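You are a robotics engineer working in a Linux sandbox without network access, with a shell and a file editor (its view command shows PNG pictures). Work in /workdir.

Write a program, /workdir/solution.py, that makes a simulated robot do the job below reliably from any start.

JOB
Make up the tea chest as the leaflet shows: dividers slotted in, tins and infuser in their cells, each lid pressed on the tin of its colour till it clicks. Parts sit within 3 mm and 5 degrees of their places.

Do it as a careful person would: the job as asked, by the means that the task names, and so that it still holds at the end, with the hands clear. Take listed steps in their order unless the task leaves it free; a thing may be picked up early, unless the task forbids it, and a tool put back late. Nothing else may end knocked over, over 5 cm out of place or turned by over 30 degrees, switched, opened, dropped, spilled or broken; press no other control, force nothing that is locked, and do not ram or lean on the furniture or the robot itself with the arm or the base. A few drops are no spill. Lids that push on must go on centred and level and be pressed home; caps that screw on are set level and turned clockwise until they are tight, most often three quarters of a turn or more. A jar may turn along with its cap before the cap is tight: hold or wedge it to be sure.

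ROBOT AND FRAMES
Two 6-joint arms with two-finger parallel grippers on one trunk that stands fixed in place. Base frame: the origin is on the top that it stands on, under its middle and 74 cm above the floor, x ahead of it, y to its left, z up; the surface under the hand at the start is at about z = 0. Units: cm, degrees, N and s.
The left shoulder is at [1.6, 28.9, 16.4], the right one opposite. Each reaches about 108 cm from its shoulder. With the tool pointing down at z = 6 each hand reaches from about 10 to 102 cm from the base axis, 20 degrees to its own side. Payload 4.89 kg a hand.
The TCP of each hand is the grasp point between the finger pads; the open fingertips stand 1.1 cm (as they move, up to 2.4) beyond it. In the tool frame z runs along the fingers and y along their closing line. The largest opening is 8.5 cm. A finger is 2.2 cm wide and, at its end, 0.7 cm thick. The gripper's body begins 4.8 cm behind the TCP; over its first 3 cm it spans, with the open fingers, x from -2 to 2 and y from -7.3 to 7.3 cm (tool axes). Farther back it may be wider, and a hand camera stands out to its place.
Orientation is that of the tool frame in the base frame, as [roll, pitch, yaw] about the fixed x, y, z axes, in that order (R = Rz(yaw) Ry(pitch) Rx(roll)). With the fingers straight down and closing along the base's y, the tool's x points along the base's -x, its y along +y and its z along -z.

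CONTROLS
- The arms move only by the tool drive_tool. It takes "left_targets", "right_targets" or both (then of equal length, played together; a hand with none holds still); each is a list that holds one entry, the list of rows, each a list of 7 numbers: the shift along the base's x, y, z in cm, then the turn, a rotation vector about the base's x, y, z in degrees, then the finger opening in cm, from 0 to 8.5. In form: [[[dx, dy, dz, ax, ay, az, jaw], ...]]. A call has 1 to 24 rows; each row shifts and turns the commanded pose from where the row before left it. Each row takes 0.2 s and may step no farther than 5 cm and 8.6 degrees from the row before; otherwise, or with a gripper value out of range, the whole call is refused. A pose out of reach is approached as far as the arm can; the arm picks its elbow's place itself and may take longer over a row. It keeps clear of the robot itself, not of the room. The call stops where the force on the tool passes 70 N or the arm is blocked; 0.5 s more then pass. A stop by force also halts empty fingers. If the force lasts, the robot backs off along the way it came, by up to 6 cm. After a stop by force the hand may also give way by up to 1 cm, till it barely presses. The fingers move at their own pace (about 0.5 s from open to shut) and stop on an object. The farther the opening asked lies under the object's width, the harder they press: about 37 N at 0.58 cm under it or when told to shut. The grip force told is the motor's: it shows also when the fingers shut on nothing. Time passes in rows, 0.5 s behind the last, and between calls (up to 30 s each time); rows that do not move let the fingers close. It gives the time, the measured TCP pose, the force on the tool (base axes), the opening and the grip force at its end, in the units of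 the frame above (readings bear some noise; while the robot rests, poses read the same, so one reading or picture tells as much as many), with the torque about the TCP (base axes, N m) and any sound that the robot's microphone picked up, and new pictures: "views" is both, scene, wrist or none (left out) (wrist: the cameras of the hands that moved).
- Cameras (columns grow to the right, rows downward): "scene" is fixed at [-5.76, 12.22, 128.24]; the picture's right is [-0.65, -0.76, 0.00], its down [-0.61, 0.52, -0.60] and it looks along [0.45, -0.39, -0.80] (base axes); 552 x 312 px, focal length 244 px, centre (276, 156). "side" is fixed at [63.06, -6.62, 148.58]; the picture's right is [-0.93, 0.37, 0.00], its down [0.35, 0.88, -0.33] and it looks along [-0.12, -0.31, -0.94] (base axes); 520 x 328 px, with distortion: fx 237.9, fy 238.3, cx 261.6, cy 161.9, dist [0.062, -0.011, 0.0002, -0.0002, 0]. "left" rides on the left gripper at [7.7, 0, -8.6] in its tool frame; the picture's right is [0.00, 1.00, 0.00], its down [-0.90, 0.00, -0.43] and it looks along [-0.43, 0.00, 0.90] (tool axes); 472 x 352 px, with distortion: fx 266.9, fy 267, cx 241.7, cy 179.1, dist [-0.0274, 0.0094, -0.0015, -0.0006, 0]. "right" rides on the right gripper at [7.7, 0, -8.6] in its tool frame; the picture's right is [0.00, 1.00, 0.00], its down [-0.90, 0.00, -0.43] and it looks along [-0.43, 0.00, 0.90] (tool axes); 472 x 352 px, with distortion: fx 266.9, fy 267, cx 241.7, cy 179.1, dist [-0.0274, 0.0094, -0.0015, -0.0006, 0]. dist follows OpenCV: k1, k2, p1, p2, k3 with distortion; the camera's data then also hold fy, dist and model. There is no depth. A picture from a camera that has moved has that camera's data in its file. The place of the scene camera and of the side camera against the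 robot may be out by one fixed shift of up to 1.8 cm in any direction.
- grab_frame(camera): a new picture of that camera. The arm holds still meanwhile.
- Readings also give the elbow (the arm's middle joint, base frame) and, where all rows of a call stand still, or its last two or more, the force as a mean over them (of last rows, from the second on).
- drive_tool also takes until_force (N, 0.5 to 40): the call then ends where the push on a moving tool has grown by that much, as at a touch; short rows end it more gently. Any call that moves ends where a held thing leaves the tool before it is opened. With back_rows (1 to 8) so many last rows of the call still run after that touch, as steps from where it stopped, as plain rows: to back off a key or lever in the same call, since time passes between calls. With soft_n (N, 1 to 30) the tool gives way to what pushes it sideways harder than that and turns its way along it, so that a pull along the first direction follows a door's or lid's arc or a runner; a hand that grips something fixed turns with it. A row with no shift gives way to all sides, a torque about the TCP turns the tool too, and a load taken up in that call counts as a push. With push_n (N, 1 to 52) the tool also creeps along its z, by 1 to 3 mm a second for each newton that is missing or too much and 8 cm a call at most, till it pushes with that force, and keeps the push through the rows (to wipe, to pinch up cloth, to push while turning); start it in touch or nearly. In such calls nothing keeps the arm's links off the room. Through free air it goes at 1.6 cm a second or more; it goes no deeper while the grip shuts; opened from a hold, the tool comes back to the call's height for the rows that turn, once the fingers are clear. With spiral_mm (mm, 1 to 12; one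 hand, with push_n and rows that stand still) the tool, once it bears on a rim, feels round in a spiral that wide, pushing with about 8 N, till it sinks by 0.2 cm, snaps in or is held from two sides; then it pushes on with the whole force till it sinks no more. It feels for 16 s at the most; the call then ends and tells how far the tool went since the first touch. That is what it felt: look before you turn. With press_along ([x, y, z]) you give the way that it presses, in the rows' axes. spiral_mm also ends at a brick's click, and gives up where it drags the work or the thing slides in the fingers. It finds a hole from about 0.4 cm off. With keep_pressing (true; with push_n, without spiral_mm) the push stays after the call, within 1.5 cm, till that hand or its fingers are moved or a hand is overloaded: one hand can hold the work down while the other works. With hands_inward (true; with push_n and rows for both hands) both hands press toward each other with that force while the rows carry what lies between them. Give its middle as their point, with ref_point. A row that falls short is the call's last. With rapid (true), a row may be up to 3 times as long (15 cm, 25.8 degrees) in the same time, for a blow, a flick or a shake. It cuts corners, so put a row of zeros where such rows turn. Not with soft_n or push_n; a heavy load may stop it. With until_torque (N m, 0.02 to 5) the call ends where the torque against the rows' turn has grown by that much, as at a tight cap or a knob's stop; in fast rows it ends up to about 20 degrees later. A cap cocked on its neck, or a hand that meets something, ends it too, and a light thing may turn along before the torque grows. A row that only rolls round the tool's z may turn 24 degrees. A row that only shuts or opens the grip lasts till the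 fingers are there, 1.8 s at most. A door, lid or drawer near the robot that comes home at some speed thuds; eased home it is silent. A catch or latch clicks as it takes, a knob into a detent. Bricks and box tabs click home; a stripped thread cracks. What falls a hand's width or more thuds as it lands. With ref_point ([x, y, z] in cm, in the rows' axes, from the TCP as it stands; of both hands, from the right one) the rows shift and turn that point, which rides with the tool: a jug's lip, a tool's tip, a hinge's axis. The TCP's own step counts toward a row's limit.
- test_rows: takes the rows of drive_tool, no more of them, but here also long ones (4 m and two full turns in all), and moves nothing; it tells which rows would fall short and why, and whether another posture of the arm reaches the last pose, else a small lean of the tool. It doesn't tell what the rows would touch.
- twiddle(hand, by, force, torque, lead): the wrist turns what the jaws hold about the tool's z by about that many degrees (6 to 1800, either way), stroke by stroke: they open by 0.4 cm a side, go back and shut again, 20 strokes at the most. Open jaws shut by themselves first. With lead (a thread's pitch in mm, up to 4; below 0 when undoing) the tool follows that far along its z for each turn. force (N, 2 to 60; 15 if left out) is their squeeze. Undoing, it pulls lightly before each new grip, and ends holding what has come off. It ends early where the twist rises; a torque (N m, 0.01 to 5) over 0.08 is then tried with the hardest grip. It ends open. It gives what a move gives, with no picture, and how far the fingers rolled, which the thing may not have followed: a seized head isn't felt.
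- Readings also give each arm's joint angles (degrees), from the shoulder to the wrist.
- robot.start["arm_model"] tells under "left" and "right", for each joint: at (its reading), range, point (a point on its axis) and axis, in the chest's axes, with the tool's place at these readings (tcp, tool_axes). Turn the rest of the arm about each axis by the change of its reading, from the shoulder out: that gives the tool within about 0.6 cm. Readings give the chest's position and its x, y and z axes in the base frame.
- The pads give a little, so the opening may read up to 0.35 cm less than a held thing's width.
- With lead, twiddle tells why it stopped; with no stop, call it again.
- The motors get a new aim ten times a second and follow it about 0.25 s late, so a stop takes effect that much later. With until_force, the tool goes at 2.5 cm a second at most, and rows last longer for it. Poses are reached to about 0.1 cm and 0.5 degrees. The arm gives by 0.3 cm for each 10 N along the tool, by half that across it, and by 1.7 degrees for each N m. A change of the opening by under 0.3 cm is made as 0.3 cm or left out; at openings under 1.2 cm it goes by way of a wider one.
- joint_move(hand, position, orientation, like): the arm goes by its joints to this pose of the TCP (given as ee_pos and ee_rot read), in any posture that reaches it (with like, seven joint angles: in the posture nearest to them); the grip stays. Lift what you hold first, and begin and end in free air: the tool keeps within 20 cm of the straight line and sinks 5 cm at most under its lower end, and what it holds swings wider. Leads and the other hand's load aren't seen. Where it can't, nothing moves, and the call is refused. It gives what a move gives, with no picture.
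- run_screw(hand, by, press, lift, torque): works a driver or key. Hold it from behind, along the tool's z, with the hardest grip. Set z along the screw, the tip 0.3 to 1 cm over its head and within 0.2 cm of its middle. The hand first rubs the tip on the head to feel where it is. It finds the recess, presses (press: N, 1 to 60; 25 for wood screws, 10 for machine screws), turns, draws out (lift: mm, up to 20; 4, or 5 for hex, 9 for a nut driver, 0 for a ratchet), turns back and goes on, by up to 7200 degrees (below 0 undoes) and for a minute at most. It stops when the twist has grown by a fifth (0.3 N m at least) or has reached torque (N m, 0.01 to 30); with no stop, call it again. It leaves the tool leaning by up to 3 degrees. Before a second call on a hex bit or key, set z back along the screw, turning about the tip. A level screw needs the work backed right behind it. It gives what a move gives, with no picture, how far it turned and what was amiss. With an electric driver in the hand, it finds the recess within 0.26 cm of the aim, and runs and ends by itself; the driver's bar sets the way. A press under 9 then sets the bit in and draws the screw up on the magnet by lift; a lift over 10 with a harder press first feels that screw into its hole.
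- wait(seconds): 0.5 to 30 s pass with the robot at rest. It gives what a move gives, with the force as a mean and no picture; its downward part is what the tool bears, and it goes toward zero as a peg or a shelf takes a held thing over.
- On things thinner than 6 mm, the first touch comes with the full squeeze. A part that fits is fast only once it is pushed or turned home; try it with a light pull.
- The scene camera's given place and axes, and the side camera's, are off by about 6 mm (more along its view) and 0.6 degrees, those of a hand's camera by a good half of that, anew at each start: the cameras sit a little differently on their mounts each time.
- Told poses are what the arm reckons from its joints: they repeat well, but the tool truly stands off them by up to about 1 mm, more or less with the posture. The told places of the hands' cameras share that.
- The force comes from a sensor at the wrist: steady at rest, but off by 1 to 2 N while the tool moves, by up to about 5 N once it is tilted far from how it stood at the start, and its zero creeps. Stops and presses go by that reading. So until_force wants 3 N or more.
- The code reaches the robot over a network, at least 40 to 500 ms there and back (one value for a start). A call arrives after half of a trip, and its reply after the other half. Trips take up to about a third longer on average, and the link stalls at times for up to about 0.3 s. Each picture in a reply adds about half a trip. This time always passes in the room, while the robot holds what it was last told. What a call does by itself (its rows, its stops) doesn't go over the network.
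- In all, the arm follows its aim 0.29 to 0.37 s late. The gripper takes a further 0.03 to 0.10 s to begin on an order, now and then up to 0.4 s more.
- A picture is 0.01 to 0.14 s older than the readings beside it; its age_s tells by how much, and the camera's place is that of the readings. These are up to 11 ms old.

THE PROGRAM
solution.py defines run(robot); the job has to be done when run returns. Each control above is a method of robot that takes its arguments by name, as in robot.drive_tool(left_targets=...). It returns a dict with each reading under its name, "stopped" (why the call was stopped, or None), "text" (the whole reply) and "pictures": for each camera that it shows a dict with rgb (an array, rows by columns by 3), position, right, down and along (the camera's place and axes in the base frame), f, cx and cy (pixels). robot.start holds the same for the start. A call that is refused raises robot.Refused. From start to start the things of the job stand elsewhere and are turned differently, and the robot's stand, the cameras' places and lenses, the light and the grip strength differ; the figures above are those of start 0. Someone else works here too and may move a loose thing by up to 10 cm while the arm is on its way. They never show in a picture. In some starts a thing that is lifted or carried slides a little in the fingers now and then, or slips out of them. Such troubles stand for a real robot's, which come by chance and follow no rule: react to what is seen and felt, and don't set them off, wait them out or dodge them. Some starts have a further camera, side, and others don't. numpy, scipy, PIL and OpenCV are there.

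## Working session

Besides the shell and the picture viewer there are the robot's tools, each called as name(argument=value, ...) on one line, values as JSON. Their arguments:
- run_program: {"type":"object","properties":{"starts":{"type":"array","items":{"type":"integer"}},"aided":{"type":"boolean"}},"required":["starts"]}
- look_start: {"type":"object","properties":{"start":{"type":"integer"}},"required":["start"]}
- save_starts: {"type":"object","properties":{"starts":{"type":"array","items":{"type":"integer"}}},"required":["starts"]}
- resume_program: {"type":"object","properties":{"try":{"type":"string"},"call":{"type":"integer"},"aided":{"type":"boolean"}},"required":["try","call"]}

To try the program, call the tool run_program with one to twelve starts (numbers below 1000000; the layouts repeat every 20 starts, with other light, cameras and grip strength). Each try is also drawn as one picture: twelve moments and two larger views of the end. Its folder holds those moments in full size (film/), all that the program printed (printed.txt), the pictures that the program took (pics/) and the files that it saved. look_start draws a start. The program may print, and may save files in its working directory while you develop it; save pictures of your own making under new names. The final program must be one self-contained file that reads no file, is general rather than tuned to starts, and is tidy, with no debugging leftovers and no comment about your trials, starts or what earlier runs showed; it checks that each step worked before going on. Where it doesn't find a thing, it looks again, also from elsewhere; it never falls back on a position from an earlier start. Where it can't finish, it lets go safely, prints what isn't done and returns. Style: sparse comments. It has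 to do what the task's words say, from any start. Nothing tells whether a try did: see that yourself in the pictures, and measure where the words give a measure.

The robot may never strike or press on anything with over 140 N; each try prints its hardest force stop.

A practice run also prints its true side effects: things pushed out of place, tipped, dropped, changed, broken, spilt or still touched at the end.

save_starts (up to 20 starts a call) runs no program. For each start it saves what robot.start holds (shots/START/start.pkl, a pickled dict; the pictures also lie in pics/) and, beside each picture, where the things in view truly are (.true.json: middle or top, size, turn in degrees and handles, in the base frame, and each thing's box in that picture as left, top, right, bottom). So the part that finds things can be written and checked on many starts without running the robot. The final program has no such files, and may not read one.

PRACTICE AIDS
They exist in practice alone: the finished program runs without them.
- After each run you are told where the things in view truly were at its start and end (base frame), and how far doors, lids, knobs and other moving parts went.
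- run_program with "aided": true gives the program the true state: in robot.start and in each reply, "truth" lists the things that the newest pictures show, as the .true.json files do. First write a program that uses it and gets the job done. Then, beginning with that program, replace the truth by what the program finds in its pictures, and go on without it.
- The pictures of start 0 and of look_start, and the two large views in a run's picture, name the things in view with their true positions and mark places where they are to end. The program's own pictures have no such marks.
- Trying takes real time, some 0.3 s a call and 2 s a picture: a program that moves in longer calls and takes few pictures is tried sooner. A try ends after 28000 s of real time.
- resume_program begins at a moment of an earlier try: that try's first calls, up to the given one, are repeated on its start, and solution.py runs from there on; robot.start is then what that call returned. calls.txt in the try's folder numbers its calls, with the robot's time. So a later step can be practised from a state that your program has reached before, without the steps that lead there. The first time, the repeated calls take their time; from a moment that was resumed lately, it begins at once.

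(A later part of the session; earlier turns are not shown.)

```bash
cd /workdir && sed -n 1,420p solution.py
```

```text
import itertools
import math

import cv2
import numpy as np
from scipy import fft
from scipy.spatial.transform import Rotation

DOWN = np.diag([-1.0, 1.0, -1.0, 1.0])
WRIST = (0, 0, -24)


def pose(x=0.0, y=0.0, z=0.0, yaw=0.0, pitch=0.0, roll=0.0):
    T = np.eye(4)
    T[:3, :3] = Rotation.from_euler('xyz', [roll, pitch, yaw], degrees=True).as_matrix()
    T[:3, 3] = x, y, z
    return T


def unpose(T):
    roll, pitch, yaw = Rotation.from_matrix(T[:3, :3]).as_euler('xyz', degrees=True)
    return np.array([*T[:3, 3], yaw, pitch, roll])


def inv(T):
    return np.linalg.inv(T)


def apply(T, points):
    return np.asarray(points, float) @ T[:3, :3].T + T[:3, 3]


def twist(v):
    T = np.eye(4)
    T[:3, :3] = Rotation.from_rotvec(v[3:], degrees=True).as_matrix()
    T[:3, 3] = v[:3]
    return T


def gap(A, B):
    """Shift and turn, in the base axes, that take pose A to pose B."""
    turn = Rotation.from_matrix(B[:3, :3] @ A[:3, :3].T).as_rotvec(degrees=True)
    return np.r_[B[:3, 3] - A[:3, 3], turn]


def moved(T, step):
    out = twist(np.r_[0, 0, 0, step[3:]]) @ T if len(step) == 6 else T.copy()
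    out[:3, 3] = T[:3, 3] + step[:3]
    return out


def raised(T, dz):
    return moved(T, (0, 0, dz))


def at_height(T, z):
    return raised(T, z - T[2, 3])


def upright(T):
    return T[2, 2] > 0.7


def wrap(angle, period=360.0):
    return (angle + period / 2) % period - period / 2


def norm(v):
    return np.linalg.norm(v, axis=-1)


def unit(v):
    return v / np.maximum(norm(v), 1e-9)[..., None]


# Shapes: each has its origin in the middle of its underside, z up.

def block(x0, x1, y0, y1, z0, z1):
    return np.vstack([np.eye(3), -np.eye(3)]), np.array([x1, y1, z1, -x0, -y0, -z0], float)


def drum(r, z0, z1):
    a = np.radians(np.arange(0, 360, 15))
    sides = np.c_[np.cos(a), np.sin(a), 0 * a]
    return np.vstack([sides, [0, 0, 1], [0, 0, -1]]), np.r_[np.full(len(a), r * 0.991), z1, -z0]


def crosses(solid, points, eye, grow):
    """Which lines of sight from the points to the eye pass through the solid."""
    A, b = solid
    room, rate = b + grow - points @ A.T, (eye - points) @ A.T
    t = room / np.where(np.abs(rate) < 1e-9, 1e-9, rate)
    first = np.where(rate <= -1e-9, t, 0).max(1)
    last = np.where(rate > -1e-9, t, 1).min(1)
    return first < last


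def line(a, b, weight=1.0, trim=0.12, step=0.25):
    """Edge samples, one per row: point, tangent, weight."""
    a, b = np.array(a, float), np.array(b, float)
    length, t = norm(b - a), unit(b - a)
    n = max(2, int((length - 2 * trim) / step) + 1)
    s = np.linspace(trim, length - trim, n)[:, None]
    return np.c_[a + s * t, np.tile(t, (n, 1)), np.full(n, weight)]


def path(corners, z, closed=False, **kw):
    ends = list(corners) + list(corners[:1] if closed else [])
    return np.vstack([line((*a, z), (*b, z), **kw) for a, b in zip(ends, ends[1:])])


def rectangle(hx, hy, z, **kw):
    return path([(hx, hy), (-hx, hy), (-hx, -hy), (hx, -hy)], z, True, **kw)


def ring(r, z, weight=1.0, n=60):
    a = np.linspace(0, 2 * np.pi, n, endpoint=False)
    return np.c_[r * np.cos(a), r * np.sin(a), np.full(n, z), -np.sin(a), np.cos(a), 0 * a, np.full(n, weight)]


def rounded(edges, radius, eye, middle, side=1):
    """Outline of round edges whose cores are given, on the side away from the middle."""
    P = edges[:, :3]
    out = unit(np.cross(edges[:, 3:6], P - eye))
    out *= side * np.sign(((P - middle) * out).sum(1))[:, None]
    return np.c_[P + radius * out, edges[:, 3:]]


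def flanks(r, z0, z1, eye, weight=1.0):
    far = norm(eye[:2])
    if far < 1.2 * r:
        return np.zeros((0, 7))
    angles = math.atan2(eye[1], eye[0]) + np.array([-1, 1]) * math.acos(r / far)
    return np.vstack([line((r * math.cos(a), r * math.sin(a), z0), (r * math.cos(a), r * math.sin(a), z1), weight)
                      for a in angles])


QUADRANTS = ((1, 1), (-1, 1), (-1, -1), (1, -1))
PITCH, FLOOR, RIM, WALL = 6.1, 0.8, 4.8, 6.3
RESTING, FLOATING, PROPPED = (3, 3, 0.02, 0, 0, 20), (3, 3, 1, 0, 0, 20), (3, 3, 1, 10, 10, 20)


class Shape:
    """half, period: half sizes and symmetry; face, levels: height of its clearest outline, and what it may stand on.

    holds: fingertips' x and z and the tool's lean. depth: how far it sinks into its place.
    """
    depth, hover, aside, tolerance, push, pace = 4, 9.4, 0, 0.05, 10, 0.2
    levels, play, sunk, contrast = (2, 0), RESTING, -1, None
    slack, squeeze, slanted_holds = 0.3, 0.8, []


class Chest(Shape):
    half, period = np.array([9.8, 6.75, RIM / 2]), 180
    inner, groove = (8.9, 5.85), 0.3
    face, levels, play = RIM, (0,), FLOATING

    def __init__(self):
        (X, Y, _), (x, y) = self.half, self.inner
        self.solids = [block(-X, X, -Y, Y, 0, FLOOR), block(x, X, -Y, Y, 0, RIM), block(-X, -x, -Y, Y, 0, RIM),
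                       block(-X, X, y, Y, 0, RIM), block(-X, X, -Y, -y, 0, RIM)]

    def edges(self, eye):
        (X, Y, _), (x, y), w, c = self.half, self.inner, self.groove, PITCH / 2
        rows = [rectangle(X, Y, RIM)]
        for sx, sy in QUADRANTS:
            rows += [path([(sx * x, sy * w), (sx * x, sy * y), (sx * (c + w), sy * y)], RIM, trim=0.25),
                     line((sx * (c - w), sy * y, RIM), (0, sy * y, RIM), trim=0.2),
                     line((sx * X, sy * Y, 0.3), (sx * X, sy * Y, RIM), 0.5, trim=0.3)]
        return np.vstack(rows)


class Divider(Shape):
    period, face, levels, sunk, contrast = 180, 4, (0.8, 0, 2), 2.25, 1.12
    hover, tolerance, push = 5.5, 0.025, 12

    def __init__(self, length, notches):
        X = length / 2
        self.half, self.notches, self.solids = np.array([X, 0.25, 2]), notches, [block(-X, X, -0.25, 0.25, 0, 4)]
        self.holds = [(-0.9, 2.0, 19)] if notches else [(-2.3, 1.9, lean) for lean in (0, 12, 22)]
        top = line((-X, 0, 4), (X, 0, 4), trim=0.4)[:, :3]
        self.borders = [(top, top + (0, y, 0)) for y in (-0.8, 0.8)]
        self.borders += [(top[:4], top[:4] - (1.5, 0, 0)), (top[-4:], top[-4:] + (1.5, 0, 0))]

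    def edges(self, eye):
        X, Y, _ = self.half
        stops = [-X] + [c + s * 0.4 for c in self.notches for s in (-1, 1)] + [X]
        rows = [line((a, y, 4), (b, y, 4), trim=0.2) for a, b in zip(stops[::2], stops[1::2]) for y in (-Y, Y)]
        rows += [line((x, -Y, z), (x, Y, z), 3.0, trim=0.18, step=0.06) for x in (-X, X) for z in (0.05, 4)]
        rows += [line((sx * X, sy * Y, 0), (sx * X, sy * Y, 4), 0.5, trim=0.3) for sx, sy in QUADRANTS]
        return np.vstack(rows)


class Flat(Shape):
    """A divider that lies on its face, its top edge towards +y; standing: the divider's own frame in this one."""
    period, face, levels, play, contrast = 180, 0.5, (0, 2, RIM), PROPPED, 1.25
    standing = pose(0, -2, 0.25, roll=-90)

    def __init__(self, divider):
        X = divider.half[0]
        self.half, self.solids = np.array([X, 2, 0.25]), [block(-X, X, -2, 2, 0, 0.5)]
        self.holds = [(X - 1.5, 0.08, 0), (X - 1.5, 0.3, 12)]
        notches = [(x, 1) for x in divider.notches] or [(0, -1)]
        gaps = np.array([(x, side * y, 0.4) for x, side in notches for y in (0.4, 0.8, 1.2, 1.6)])
        self.borders = [(gaps + (x, 0, 0), gaps) for x in (-1, 1)]

    def edges(self, eye):
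        return rectangle(*self.half[:2], self.face)


class Tin(Shape):
    half, period = np.array([2.65, 2.65, 3.75]), 90
    shoulder, corner, neck, bead = 6.5, 0.25, 1.7, 0.08
    face, seat, paint = 6.3, 6.65, rectangle(2.2, 2.2, 6.5)[:, :3]
    holds = [(0, 4.5, 0), (-0.2, 4.65, 10), (-0.4, 4.8, 20), (-0.5, 4.9, 28)]
    slanted_holds = [(-0.4, 3.6, 50), (-0.6, 3.8, 62), (0.4, 3.6, -42)]

    def __init__(self):
        h = self.half[0] - 0.08
        self.solids = [block(-h, h, -h, h, 0.08, self.shoulder - 0.08), drum(self.neck, 0, 7.3)]

    def edges(self, eye):
        size = np.array([self.half[0], self.half[1], self.shoulder / 2])
        centre, core, box = size * [0, 0, 1], size - self.corner, []
        for a, b in itertools.combinations(np.vstack([np.eye(3), -np.eye(3)]), 2):
            if a @ b == 0 and (a @ (eye - centre) > abs(a @ size)) != (b @ (eye - centre) > abs(b @ size)):
                middle, along = centre + (a + b) * core, np.cross(a, b) * core
                box.append(line(middle - along, middle + along, 0.4 if (a + b)[2] < 0 else 1, trim=0.3))
        box = rounded(np.vstack(box), self.corner, eye, centre)
        mouth = ring(self.neck, 7.5 - self.bead, 0.5)
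        middle = np.array([0, 0, 7.5 - self.bead])
        return np.vstack([box, rounded(mouth, self.bead, eye, middle), rounded(mouth, self.bead, eye, middle, -1)])


class Lid(Shape):
    half, period = np.array([2.05, 2.05, 0.75]), None
    corner, brim = 0.06, 1.42
    face, paint = 1.36, ring(1.5, 1.5)[:, :3]
    depth, hover, aside, tolerance, push, pace = 0.85, 3.2, 4.5, 0.03, 4, 0.07
    holds = [(0, 0.4, 0), (0, 0.5, 10), (0.1, 0.6, 18), (0.2, 0.65, 25), (0.2, 0.75, 30)]

    def __init__(self):
        self.solids = [drum(self.half[0] - 0.03, 0.03, self.brim - 0.03)]

    def edges(self, eye):
        R, r = self.half[0], self.corner
        rims = np.vstack([ring(R - r, self.brim - r), ring(R - r, r)])
        return np.vstack([rounded(rims, r, eye, np.array([0, 0, self.brim / 2])), flanks(R, r, self.brim - r, eye)])


class Infuser(Shape):
    half, period = np.array([2.65, 2.65, 3.5]), None
    body, mouth, collar, bead = 2.5, 2.35, 5.7, 0.09
    face, paint = 6.9, ring(1.8, 6.9)[:, :3]
    holds = [(0, 5.8, 0), (0, 5.9, 10), (0, 6.0, 20), (0, 6.1, 28)]
    slanted_holds = [(-0.3, 3.2, 50), (-0.4, 3.4, 62), (0.3, 3.2, -42)]
    slack, squeeze = 0.19, 0.35

    def __init__(self):
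        self.solids = [drum(self.body, 0, 6.8)]

    def edges(self, eye):
        r, middle = self.bead, np.array([0, 0, 7 - self.bead])
        outer, inner = ring(self.half[0] - r, 7 - r), ring(self.mouth + r, 7 - r)
        return np.vstack([rounded(outer, r, eye, middle), rounded(inner, r, eye, middle, -1), ring(2.6, self.collar),
                          ring(self.body, 0, 0.5), flanks(self.body, 0.2, self.collar, eye)])


class Lying(Shape):
    """The plan of a shape that has fallen on its side; stances: its poses in that plan; foot: its lowest paint."""
    period = 180

    def __init__(self, shape):
        r, _, h = shape.half
        self.half, self.face = np.array([h, r, r]), 2 * r - 0.2 if shape.period else r
        self.paint = rectangle(h - 1.5, r - 1.3, self.face)[:, :3]
        self.foot = np.array([(-r, y, z) for y in (-1.2, 0, 1.2) for z in (0.45, 0.7, 1.6)])
        self.stances = [pose(yaw=yaw) @ pose(-h, 0, r, 0, 90) for yaw in (0, 180)]

    def edges(self, eye):
        return rectangle(*self.half[:2], self.face)


# Vision

MOUNT = pose(7.69, 0, -8.62, 90, 0, -25.5)


def tip_reach(jaw):
    """How far the fingertips stand beyond the TCP at this opening."""
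    return float(np.interp(jaw, [0, 2, 4.1, 5.3, 7, 8.5], [2.4, 2.42, 2.23, 2.02, 1.63, 1.08]))


def finger_hulls(jaw):
    """Corner points, in the tool frame, of the convex pieces of both fingers."""
    w, tip = jaw / 2, tip_reach(jaw)
    pieces = [(1.12, [(w, tip), (w + 0.75, tip), (w + 0.75, tip - 3.9), (w, tip - 3.9)]),
              (0.8, [(w + 0.7, tip - 0.6), (w + 1.4, tip - 0.9), (w + 1.6, tip - 3.9), (w + 0.7, tip - 3.9)]),
              (1.4, [(w + 0.1, tip - 3.9), (w + 3.0, tip - 3.9), (6.0, -5.5), (w - 0.1, -5.5)])]
    return [np.array([(sx * half, sy * y, z) for y, z in outline for sx in (-1, 1)])
            for half, outline in pieces for sy in (-1, 1)]


def lookup(image, uv):
    flat = uv.reshape(len(uv), -1, 2).astype(np.float32)
    out = cv2.remap(image, flat[..., 0], flat[..., 1], cv2.INTER_LINEAR, borderMode=cv2.BORDER_CONSTANT)
    return out.reshape(uv.shape[:-1] + image.shape[2:])


class View:
    """A hand camera's picture, with the pose and opening of the hand that took it."""

    def __init__(self, arm, picture, tool, jaw):
        self.arm, self.tool = arm, tool
        self.focal = np.array([picture['f'], picture.get('fy', picture['f'])])
        self.centre = np.array([picture['cx'], picture['cy']])
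        self.dist = np.array(picture.get('dist', np.zeros(5)), float)
        self.rgb = cv2.GaussianBlur(picture['rgb'].astype(np.float32), (0, 0), 0.7)
        self.jaw = jaw
        self.mask_fingers()

    def mask_fingers(self):
        free = np.zeros(self.rgb.shape[:2], np.uint8)
        free[1:-1, 1:-1] = 1
        for hull in finger_hulls(self.jaw):
            uv = self.pixels(apply(inv(self.arm.mount), hull))
            cv2.fillConvexPoly(free, cv2.convexHull(np.round(uv).astype(np.int32)), 0)
        self.room = cv2.distanceTransform(free, cv2.DIST_L2, 3)

    @property
    def camera(self):
        return self.tool @ self.arm.mount

    def pixels(self, points):
        xy = np.clip(points[..., :2] / np.maximum(points[..., 2:], 0.5), -2, 2)
        x, y, r = xy[..., 0], xy[..., 1], (xy ** 2).sum(-1)
        k1, k2, p1, p2, k3 = self.dist
        g = 1 + r * (k1 + r * (k2 + r * k3))
        bent = np.stack([x * g + 2 * p1 * x * y + p2 * (r + 2 * x * x),
                         y * g + 2 * p2 * x * y + p1 * (r + 2 * y * y)], -1)
        return bent * self.focal + self.centre

    def project(self, points):
        return self.pixels(apply(inv(self.camera), points))

    def hidden(self, points, others, grow=0.15):
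        out = np.zeros(len(points), bool)
        for shape, T in others:
            local, eye = apply(inv(T), points), apply(inv(T), self.camera[:3, 3])
            for solid in shape.solids:
                out |= crosses(solid, local, eye, grow)
        return out

    def edges(self, shape, T, others):
        """The shape's edge samples that this picture should show: points, pixels, normals, weights."""
        rows = shape.edges(apply(inv(T), self.camera[:3, 3]))
        P = apply(T, rows[:, :3])
        uv = self.project(P)
        along = self.project(apply(T, rows[:, :3] + 0.01 * rows[:, 3:6])) - uv
        length = norm(along) * norm(P - self.camera[:3, 3]) / (0.01 * self.focal[0])
        keep = (lookup(self.room, uv) > 5) & (length > 0.25) & (P[:, 2] > shape.sunk)
        keep &= ~self.hidden(P, [(shape, T)], -0.012) & ~self.hidden(P, others)
        normal = unit(along)[:, ::-1] * [1, -1]
        return rows[keep, :3], uv[keep], normal[keep], (rows[:, 6] * np.minimum(length, 1))[keep]

    def steps(self, uv, normal, reach):
        """Offset and strength of the likeliest brightness or colour step across each sample."""
        s = np.arange(-reach - 1.5, reach + 1.6, 0.5)
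        side = np.array([-1.5, 0, 1.5])[:, None] * (normal[:, None, ::-1] * [1, -1])
        grid = uv[:, None, None] + s[:, None, None] * normal[:, None, None] + side[:, None]
        profile = lookup(self.rgb, grid).mean(2)
        slope = norm(profile[:, 2:] - profile[:, :-2]) * (lookup(self.room, grid[:, 1:-1, 1]) > 2)
        a, b, c = slope[:, :-2], slope[:, 1:-1], slope[:, 2:]
        merit = np.where((b >= a) & (b > c), np.sqrt(b), 0) * np.exp(-0.7 * (s[2:-2] / reach) ** 2)
        i, k = np.arange(len(uv)), merit.argmax(1)
        a, b, c = a[i, k], b[i, k], c[i, k]
        offset = s[2:-2][k] + 0.25 * (c - a) / np.maximum(2 * b - a - c, 1e-6)
        strength = np.where(merit[i, k] > 0, b * b / (b * b + 25), 0)
        return np.clip(offset, -reach, reach), strength


NARROW, WIDE = (3, 2, 2), (10, 6, 3, 2, 2)
MOUNT_PLAY = np.array([0.35, 0.35, 0.35, 0.4, 0.4, 0.4])


def fit(views, shape, T, play=RESTING, others=(), reaches=(5, 3, 2, 2), axes=None, calibrate=False):
    """Draw the shape's edges onto those in the pictures.

    play: how far the pose may be off, along and about the axes (the base's if none are given).
    Returns the pose, the share of its visible edges that were found, and how many are visible.
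    """
    frame = np.eye(4) if axes is None else axes.copy()
    frame[:3, 3] = apply(T, (0, 0, shape.half[2]))
    local, arm = inv(frame) @ T, views[0].arm
    sigma = np.r_[play, MOUNT_PLAY * calibrate].astype(float)
    if shape.period is None and axes is None and upright(T):
        sigma[5] = 0
    free = np.flatnonzero(sigma)
    x = np.r_[np.zeros(6), gap(np.eye(4), inv(MOUNT) @ arm.mount)]

    def offsets(x, found):
        placed, out = frame @ twist(x[:6]) @ local, []
        for view, P, target, normal in found:
            camera = view.tool @ MOUNT @ twist(x[6:]) if calibrate else view.camera
            out.append(((view.pixels(apply(inv(camera) @ placed, P)) - target) * normal).sum(1))
        return np.concatenate(out)

    share = seen = 0.0
    for reach in reaches:
        found, weights, strengths = [], [], []
        for view in views:
            P, uv, normal, weight = view.edges(shape, T, others)
            if len(P):
                offset, strength = view.steps(uv, normal, reach)
                found.append((view, P, uv + offset[:, None] * normal, normal))
                weights.append(weight)
                strengths.append(strength)
        if not found:
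            return T, 0.0, 0.0
        weight, strength = np.concatenate(weights), np.concatenate(strengths)
```

```bash
cd /workdir && sed -n 420,830p solution.py
```

```text
        weight, strength = np.concatenate(weights), np.concatenate(strengths)
        r = offsets(x, found)
        J = np.stack([(offsets(x + 1e-3 * np.eye(12)[i], found) - r) / 1e-3 for i in free], 1)
        prior, step = sigma[free] ** -2.0, np.zeros(len(free))
        for scale in np.geomspace(reach, reach / 4, 8):
            w = weight * strength / (1 + ((r + J @ step) / scale) ** 2) ** 2
            step = np.linalg.solve(J.T @ (J * w[:, None]) + np.diag(prior), -J.T @ (w * r) - prior * x[free])
        x[free] += step
        T = frame @ twist(x[:6]) @ local
        if calibrate:
            arm.mount = MOUNT @ twist(x[6:])
        seen = weight.sum()
        share = (weight * strength * np.exp(-0.5 * (r + J @ step) ** 2)).sum() / seen
    return T, share, seen


def likeliest(view, shape, T, play, others=(), axes=None, shifts=()):
    """The best of several fits that begin at T and at these shifts from it; of like ones, the nearest."""
    starts = [(T, NARROW), (T, WIDE)] + [(moved(T, shift), NARROW) for shift in shifts]
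    tries = (fit([view], shape, start, play, others, reaches, axes) for start, reaches in starts)
    return max(tries, key=lambda result: result[1] - 0.12 * norm(gap(T, result[0])[:3]))


GRID = 0.125
HUES = dict(red=2, yellow=46, green=125, blue=218, purple=292)


def likeness(rgb, colour):
    """How well pixels suit a colour, from 0 to 1."""
    hue, saturation, _ = np.moveaxis(cv2.cvtColor(np.maximum(rgb, 1).astype(np.float32), cv2.COLOR_RGB2HSV), -1, 0)
    if colour == 'grey':
        return np.clip((0.55 - saturation) / 0.2, 0, 1)
    width, least = {'yellow': (11, 0.45), 'red': (14, 0.2)}.get(colour, (50, 0.1))
    return np.exp(-(wrap(hue - HUES[colour]) / width) ** 4) * np.clip((saturation - least) / 0.15, 0, 1)


def plan_view(views, z, low, high, colour):
    """Lay the pictures onto the level z: edge directions (as doubled angles) and likeness to the colour."""
    x, y = np.meshgrid(*(np.arange(a, b, GRID) for a, b in zip(low, high)))
    points = np.stack([x, y, np.full(x.shape, z)], -1)
    edges, tint, count = np.zeros(x.shape, np.complex64), *np.zeros((2, *x.shape), np.float32)
    for view in views:
        uv = view.project(points)
        steep = unit(view.camera[:3, 3] - points)[..., 2] ** 4
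        image, valid = lookup(view.rgb, uv), (lookup(view.room, uv) > 3) * steep
        light = cv2.GaussianBlur(image.mean(-1), (0, 0), 3) + 40
        slope = cv2.Sobel(image, -1, 1, 0) + 1j * cv2.Sobel(image, -1, 0, 1)
        g = (slope ** 2).sum(-1) / light ** 2
        edges += valid * g / (np.abs(g) + 0.15)
        tint += valid * (likeness(image, colour) if colour else 1)
        count += valid
    return edges / np.maximum(count, 0.2), tint / np.maximum(count, 0.2)


def stamp(points, values, size):
    image = np.zeros(size, np.complex64)
    np.add.at(image, tuple(np.round(-points[:, 1::-1] / GRID).astype(int).T), values)
    return fft.fft2(image)


def candidates(views, shape, colour, level, low, high, others, count=3):
    """Likely poses of a shape that stands on this level, within a rectangle and clear of the other things."""
    margin = norm(shape.half[:2]) + 1
    low, high = np.array(low) - margin, np.array(high) + margin
    edges, tint = plan_view(views, level + shape.face, low, high, colour)
    size = tuple(fft.next_fast_len(n) for n in edges.shape)
    edges_ft, tint_ft = fft.fft2(edges, size), fft.fft2(tint, size)
    rows = shape.edges(np.array([0, 0, 1e3]))
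    rows = rows[np.abs(rows[:, 2] - shape.face) < 0.15]
    best, angle = np.zeros(size), np.zeros(size)
    for yaw in np.arange(0, shape.period, 16 / margin) if shape.period else [0.0]:
        turn = pose(yaw=yaw)
        t = apply(turn, rows[:, 3:6])
        match = -(t[:, 0] - 1j * t[:, 1]) ** 2 * rows[:, 6] / rows[:, 6].sum()
        score = fft.ifft2(edges_ft * stamp(apply(turn, rows[:, :3]), match, size)).real
        if colour:
            paint = apply(turn, shape.paint)
            score *= fft.ifft2(tint_ft * stamp(paint, 1 / len(paint), size)).real
        best, angle = np.maximum(best, score), np.where(score > best, yaw, angle)
    for other, T in others:
        corners = apply(T, [(*(other.half[:2] + 0.5) * q, 0) for q in QUADRANTS])[:, :2]
        cv2.fillConvexPoly(best, np.round((corners - low) / GRID).astype(np.int32), 0)
    m, out = int(margin / GRID), []
    best, angle = (a[m:edges.shape[0] - m, m:edges.shape[1] - m] for a in (best, angle))
    while len(out) < count and best.max() > 0.1:
        i, j = np.unravel_index(best.argmax(), best.shape)
        out.append(pose(*low + (np.array([j, i]) + m) * GRID, level, angle[i, j]))
        cv2.circle(best, (int(j), int(i)), int(2 / GRID), 0, -1)
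    return out


def colours(views, points):
    spots = [(view, view.project(points)) for view in views]
    return np.vstack([lookup(view.rgb, uv)[lookup(view.room, uv) > 2] for view, uv in spots])


def tinted(views, shape, T, colour):
    """The share of a thing's top that shows its colour; a divider must be paler than what borders it."""
    if colour:
        paint = colours(views, apply(T, shape.paint if upright(T) else Lying(shape).foot))
        return len(paint) and likeness(paint[None], colour).mean()
    if shape.contrast:
        pairs = [[colours(views, apply(T, points)).mean(1) for points in border] for border in shape.borders]
        ratios = [np.median(pale) / np.median(dark + 1) for pale, dark in pairs if len(pale) and len(dark)]
        return min(ratios, default=0) > shape.contrast
    return 1


def plate_sides(views, shape, T, others):
    """How much brighter the middle of the chest's wall is than its ends, on the -y and on the +y side."""
    x, z = (a.ravel() for a in np.meshgrid(np.arange(-7.5, 7.6, 0.5), (1.9, 2.4, 2.9)))
    out = []
    for side in (-1, 1):
        P, ratios = apply(T, np.c_[x, np.full(len(x), side * (shape.half[1] + 0.05)), z]), []
        for view in views:
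            uv = view.project(P)
            clear = (lookup(view.room, uv) > 2) & ~view.hidden(P, others)
            light = lookup(view.rgb, uv)[:, :2].sum(1)
            middle, ends = light[clear & (np.abs(x) < 2.6)], light[clear & (np.abs(x) > 4.6)]
            facing = side * T[:3, 1] @ unit(view.camera[:3, 3] - P.mean(0))
            if facing > 0.17 and min(len(middle), len(ends)) > 8:
                ratios.append(np.median(middle) / np.median(ends))
        out.append(float(np.median(ratios)) if ratios else None)
    return out


# Arms

class Trouble(Exception):
    pass


class Lost(Trouble):
    pass


def hand_points(jaw):
    """Points all over the fingers, the gripper's body and its camera, in the tool frame."""
    boxes = [((-4, 4), (-4.5, 4.5), (-17, -7)), ((-2, 2), (-4, 4), (-7, -4.8)), ((5.5, 10), (-2.5, 2.5), (-11, -7.5))]
    hulls = finger_hulls(jaw) + [np.array(list(itertools.product(*box)), float) for box in boxes]
    s = np.linspace(0, 1, 6)[:, None]
    return np.vstack([a + s * (b - a) for hull in hulls for a, b in itertools.combinations(hull, 2)])


def viewpoint(point, distance, yaw=0.0, lean=25.0):
    """The tool pose whose camera looks at the point; leaning by 25 degrees, it looks straight down."""
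    T = pose(0, 0, 0, yaw, lean) @ DOWN
    return moved(T, np.array(point) - apply(T @ MOUNT, (0, 0, distance)))


class Arm:
    def __init__(self, robot, name):
        self.robot, self.name = robot, name
        self.side = 1 if name == 'left' else -1
        self.base = np.array(robot.start['arm_model'][name]['point'][0][:2])
        self.parked = pose(40, 40 * self.side, 26) @ DOWN
        self.mount = MOUNT.copy()
        self.read(robot.start)
        self.aim, self.jaw, self.clicked = self.pose.copy(), 8.5, False

    def read(self, reply):
        roll, pitch, yaw = reply[self.name + '_ee_rot']
        self.pose = pose(*reply[self.name + '_ee_pos'], yaw, pitch, roll)
        self.width = reply[self.name + '_gripper_width']
        self.reply = reply

    def heading(self, point):
        """The tool's yaw at which the wrist stands in the middle of its range."""
        d = point[:2] - self.base
        return math.degrees(math.atan2(d[1], d[0]) + self.side * math.asin(min(1, 13.4 / norm(d))))

    def coords(self, T):
        c = unpose(T @ DOWN)
        middle = self.heading(apply(T, WRIST))
        c[3] = middle + wrap(c[3] - middle)
        return c

    def rows(self, *way, step=3.0, turn=6.5, eased=False):
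        out = []
        for a, b in itertools.pairwise(map(self.coords, way)):
            n = math.ceil(max(norm((b - a)[:3]) / step, np.abs((b - a)[3:]).sum() / turn) - 1e-6)
            if n > 0:
                shares = np.cumsum([0, 0.3, 0.7] + [1] * (n - 1) + [0.7, 0.3] if eased else [0] + [1] * n)
                poses = [pose(*(a + (b - a) * s)) for s in shares / shares[-1]]
                out += [[*gap(p, q).tolist(), self.jaw] for p, q in itertools.pairwise(poses)]
        return out

    def rest(self, n):
        return [[0.0] * 6 + [self.jaw]] * n

    def drive(self, rows, **options):
        """Returns why the rows were cut short, or None."""
        for i in range(0, len(rows), 24):
            self.read(self.robot.drive_tool(**{self.name + '_targets': [rows[i:i + 24]]}, **options))
            self.clicked |= any(word in str(self.reply.get('heard')) for word in ('snap', 'click'))
            for row in rows[i:i + 24]:
                self.aim = moved(self.aim, row[:6])
            error = gap(self.aim, self.pose)
            short = norm(error[:3]) > (2 if 'until_force' in options else 0.8) or norm(error[3:]) > 3
            if self.reply['stopped'] or short:
                self.aim = self.pose.copy()
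                return self.reply['stopped'] or 'the arm fell short'
        return None

    def move(self, *way):
        why = self.drive(self.rows(self.aim, *way, eased=True) + self.rest(1))
        if why:
            raise Trouble(why)
        self.aim = moved(self.aim, gap(self.aim, self.pose) * [0.7, 0.7, 0.7, 0.3, 0.3, 0.3])

    def feel(self, T, force, step=0.25):
        """Go slowly towards T; tells whether something stopped the hand."""
        return bool(self.drive(self.rows(self.aim, T, step=step), until_force=force))

    def reaches(self, *way):
        rows = self.rows(self.aim, *way, step=100, turn=60)
        try:
            return not rows or 'fall short' not in self.robot.test_rows(**{self.name + '_targets': [rows]})['text']
        except self.robot.Refused:
            return False

    def grip(self, opening):
        self.jaw = float(np.clip(opening, 0, 8.5))
        self.drive(self.rest(3))

    def holds(self, width):
        return self.reply[self.name + '_grasp_force'] > 8 and abs(self.width - width + 0.05) < 0.25 + 0.03 * width

    def snap(self):
        self.drive(self.rest(2), views='wrist')
        pictures = self.reply['pictures']
        if self.name not in pictures:
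            pictures = self.robot.grab_frame(camera=self.name)['pictures']
        return View(self, pictures[self.name], self.pose, self.width)

    def settle(self, T, points, tolerance):
        """Come down to T until these points, given in the tool frame, stand over their places.

        The joints stick on small steps, so each try backs off and comes in anew from the same side.
        """
        goal, aim = apply(T, points), T
        for i in range(9):
            above = raised(aim, 0.6)
            back = moved(above, (0, 0.28 * self.side, 0.3, 0, 0, 1.2))
            rows = self.rows(self.aim, back, above, step=1.5) + self.rows(above, aim, step=0.2)
            why = self.drive(rows + self.rest(1))
            if why:
                raise Trouble(why)
            miss = goal - apply(self.pose, points)
            if norm(miss[:, :2]).max() < tolerance * (1 + 0.15 * i):
                break
            aim = moved(aim, 0.75 * np.r_[miss.mean(0), 0, 0, gap(self.pose, T)[5]])


# The job

CELLS = dict(red=(-1, 0.5), blue=(0, 0.5), green=(1, 0.5), yellow=(-1, -0.5), infuser=(0, -0.5), purple=(1, -0.5))
BENCH, TABLE = np.array([[10, -58], [56, 48]]), np.array([[0, -68], [72, 68]])
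LOOKOUTS = np.array([(30, 34), (35, 16), (30, -2)])
OUTSKIRTS = np.array([(18, 54), (40, 54), (54, 42), (50, 20), (28, 30), (28, 6)])
LEAFLET, TRIES = 27, 14


class Thing:
    """Its pose is kept relative to its carrier: none, a hand, or the thing that it sits in."""

    def __init__(self, name, shape, colour=None, home=None, spot=None):
        self.name, self.shape, self.colour, self.home, self.spot = name, shape, colour, home, spot
        self.carrier = self.local = self.origin = self.looks = None
        self.forms = [shape, Flat(shape)] if isinstance(shape, Divider) else [shape]
        self.misses, self.done = 0, False

    @property
    def width(self):
        return 2 * self.shape.half[1]

    @property
    def pose(self):
        return self.carrier.pose @ self.local if self.carrier else self.local

    @pose.setter
    def pose(self, T):
        self.local = inv(self.carrier.pose) @ T if self.carrier else T

    @property
    def place(self):
        return self.home.pose @ self.spot

    @property
    def held(self):
        return isinstance(self.carrier, Arm)

    def pass_to(self, carrier):
        T, self.carrier = self.pose, carrier
        self.pose = T

    def turns(self):
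        return [pose(yaw=a) for a in range(0, 360, self.shape.period or 15)]

    def nudges(self):
        """Shifts at which to try it in its place: none, then four round about, others after each miss."""
        r, angles = 0.06 + 0.03 * (self.misses % 4), np.radians(np.array([0, 180, 90, 270]) + 45 * self.misses)
        return [pose()] + [pose(r * math.cos(a), 0.75 * r * math.sin(a)) for a in angles]


def leaflet_steps(chest):
    """The parts in the leaflet's order; their spots are given with the chest's plate towards -y."""
    def cell(key):
        return pose(*PITCH * np.array(CELLS[key]), FLOOR)

    parts = [Thing('long divider', Divider(18.4, (-PITCH / 2, PITCH / 2)), None, chest, pose(z=FLOOR))]
    for x in (-PITCH / 2, PITCH / 2):
        parts.append(Thing('short divider', Divider(12.4, ()), None, chest, pose(x, 0, FLOOR, 90)))
    for row in (('red', 'blue', 'green'), ('yellow', 'purple')):
        tins = [Thing(colour + ' tin', Tin(), colour, chest, cell(colour)) for colour in row]
        parts += tins + [Thing(tin.colour + ' lid', Lid(), tin.colour, tin, pose(z=Tin.seat)) for tin in tins]
    return parts + [Thing('infuser', Infuser(), 'grey', chest, cell('infuser'))]


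class Job:
    def __init__(self, robot):
        self.arms = [Arm(robot, 'left'), Arm(robot, 'right')]
        self.chest = Thing('chest', Chest())
        self.parts = leaflet_steps(self.chest)
        self.things = [self.chest] + self.parts
        self.front = 42.0

    def others(self, *but, near=None):
        out = [(t.shape, t.pose) for t in self.things if t not in but and t.local is not None]
        return [(s, T) for s, T in out if near is None or norm(T[:2, 3] - near[:2, 3]) < 13 + s.half[0]]

    def load(self, arm):
        return next((part for part in self.parts if part.carrier is arm), None)

    # Getting about

    def way(self, arm, T):
        """Up, across and down to T, clear of all that stands near the way or may have been moved there."""
        part = self.load(arm)
        hang = max(2.5, part.local[2, 3] + 0.5 if part else 0)
        span = max(7, part.shape.half[0] + 3 if part else 0)
        line = np.linspace(arm.aim[:2, 3], T[:2, 3], 20)
        top = LEAFLET if part and line[:, 0].max() > self.front + 6 else 2.0
        for thing in self.things:
            if thing is not part and thing.local is not None:
                if norm(line - thing.pose[:2, 3]).min() < span + thing.shape.half[0] + (0 if thing.carrier else 8):
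                    top = max(top, thing.pose[2, 3] + 2 * thing.shape.half[2])
        z = top + hang + 1.2
        return [at_height(arm.aim, max(z, arm.aim[2, 3])), at_height(T, max(z, T[2, 3])), T]

    def park(self, arm):
        if norm(gap(arm.aim, arm.parked)[:3]) > 2:
            arm.move(*self.way(arm, arm.parked))

    def make_room(self, arm):
        self.park(self.arms[arm is self.arms[0]])

    def travel(self, arm, T):
        self.make_room(arm)
        up, across, _ = self.way(arm, T)
        arm.move(up, across)
        if across[2, 3] > T[2, 3] + 0.05 and arm.feel(T, 8, 0.5):
            raise Trouble('the hand met something on its way down')

    def crowding(self, arm, T):
        """By how much the shoulder, which swings low over the bench, would come too near to anything tall."""
        a = np.radians(np.linspace(0, arm.heading(apply(T, WRIST)), 6) - 90 * arm.side)
        swept = arm.base + 15 * np.c_[np.cos(a), np.sin(a)]
        return max([0] + [9.5 - norm(swept - U[:2, 3]).min() for s, U in self.others() if U[2, 3] + 2 * s.half[2] > 7])

    def strain(self, arm, T, jaw=0, others=()):
        """How ill a tool pose suits: fingers near things, the wrist near its limits, the hand near the leaflet."""
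        points = apply(T, hand_points(jaw)) if others else None
        room = min([9] + [(apply(inv(U), points) @ A.T - b).max(1).min() for s, U in others for A, b in s.solids])
        wrist = apply(T, WRIST)
        twisted = abs(arm.coords(T)[3] - arm.heading(wrist))
        ahead = max(x + r - 0.45 * z for (x, _, z), r in ((wrist, 6), (apply(T, (8, 0, -9)), 3))) - self.front - 4
        return (10 * max(0, 0.5 - room) + 100 * max(0, -room) + (twisted / 120) ** 2 + max(0, twisted - 160)
                + 2 * max(0, 22 - norm(wrist[:2] - arm.base)) + 2 * max(0, ahead) + 3 * self.crowding(arm, T))

    def look_from(self, arm, poses):
        """A picture from the first of these tool poses that the arm reaches."""
        self.make_room(arm)
        for T in poses:
            if not self.crowding(arm, T) and arm.reaches(*self.way(arm, T)):
                self.travel(arm, T)
                return [arm.snap()]
        return []

    def free_arm(self, point):
        arm = min((a for a in self.arms if not self.load(a)), key=lambda a: norm(point[:2] - a.base))
        arm.jaw = 8.5
        return arm

    # Finding things

    def guesses(self, thing, views, low, high):
        """Shapes and poses that a thing may have, each with a handicap; once handled, it may have fallen."""
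        others, handled = [] if thing is self.chest else self.others(thing), thing.origin is not None
        for shape in thing.forms if handled else thing.forms[:1]:
            for rank, level in enumerate(shape.levels):
                search = thing.colour, level, low, high, others if level < RIM else []
                for T in candidates(views, shape, *search):
                    for turn in thing.turns() if isinstance(shape, Flat) else [pose()]:
                        yield shape, T @ turn, 0.04 * rank
                if shape.slanted_holds and handled:
                    for T, stance in itertools.product(candidates(views, Lying(shape), *search), Lying(shape).stances):
                        yield shape, T @ stance, 0.04 * rank + 0.05

    def recognise(self, thing, views, low, high):
        found, best = None, 0.42
```

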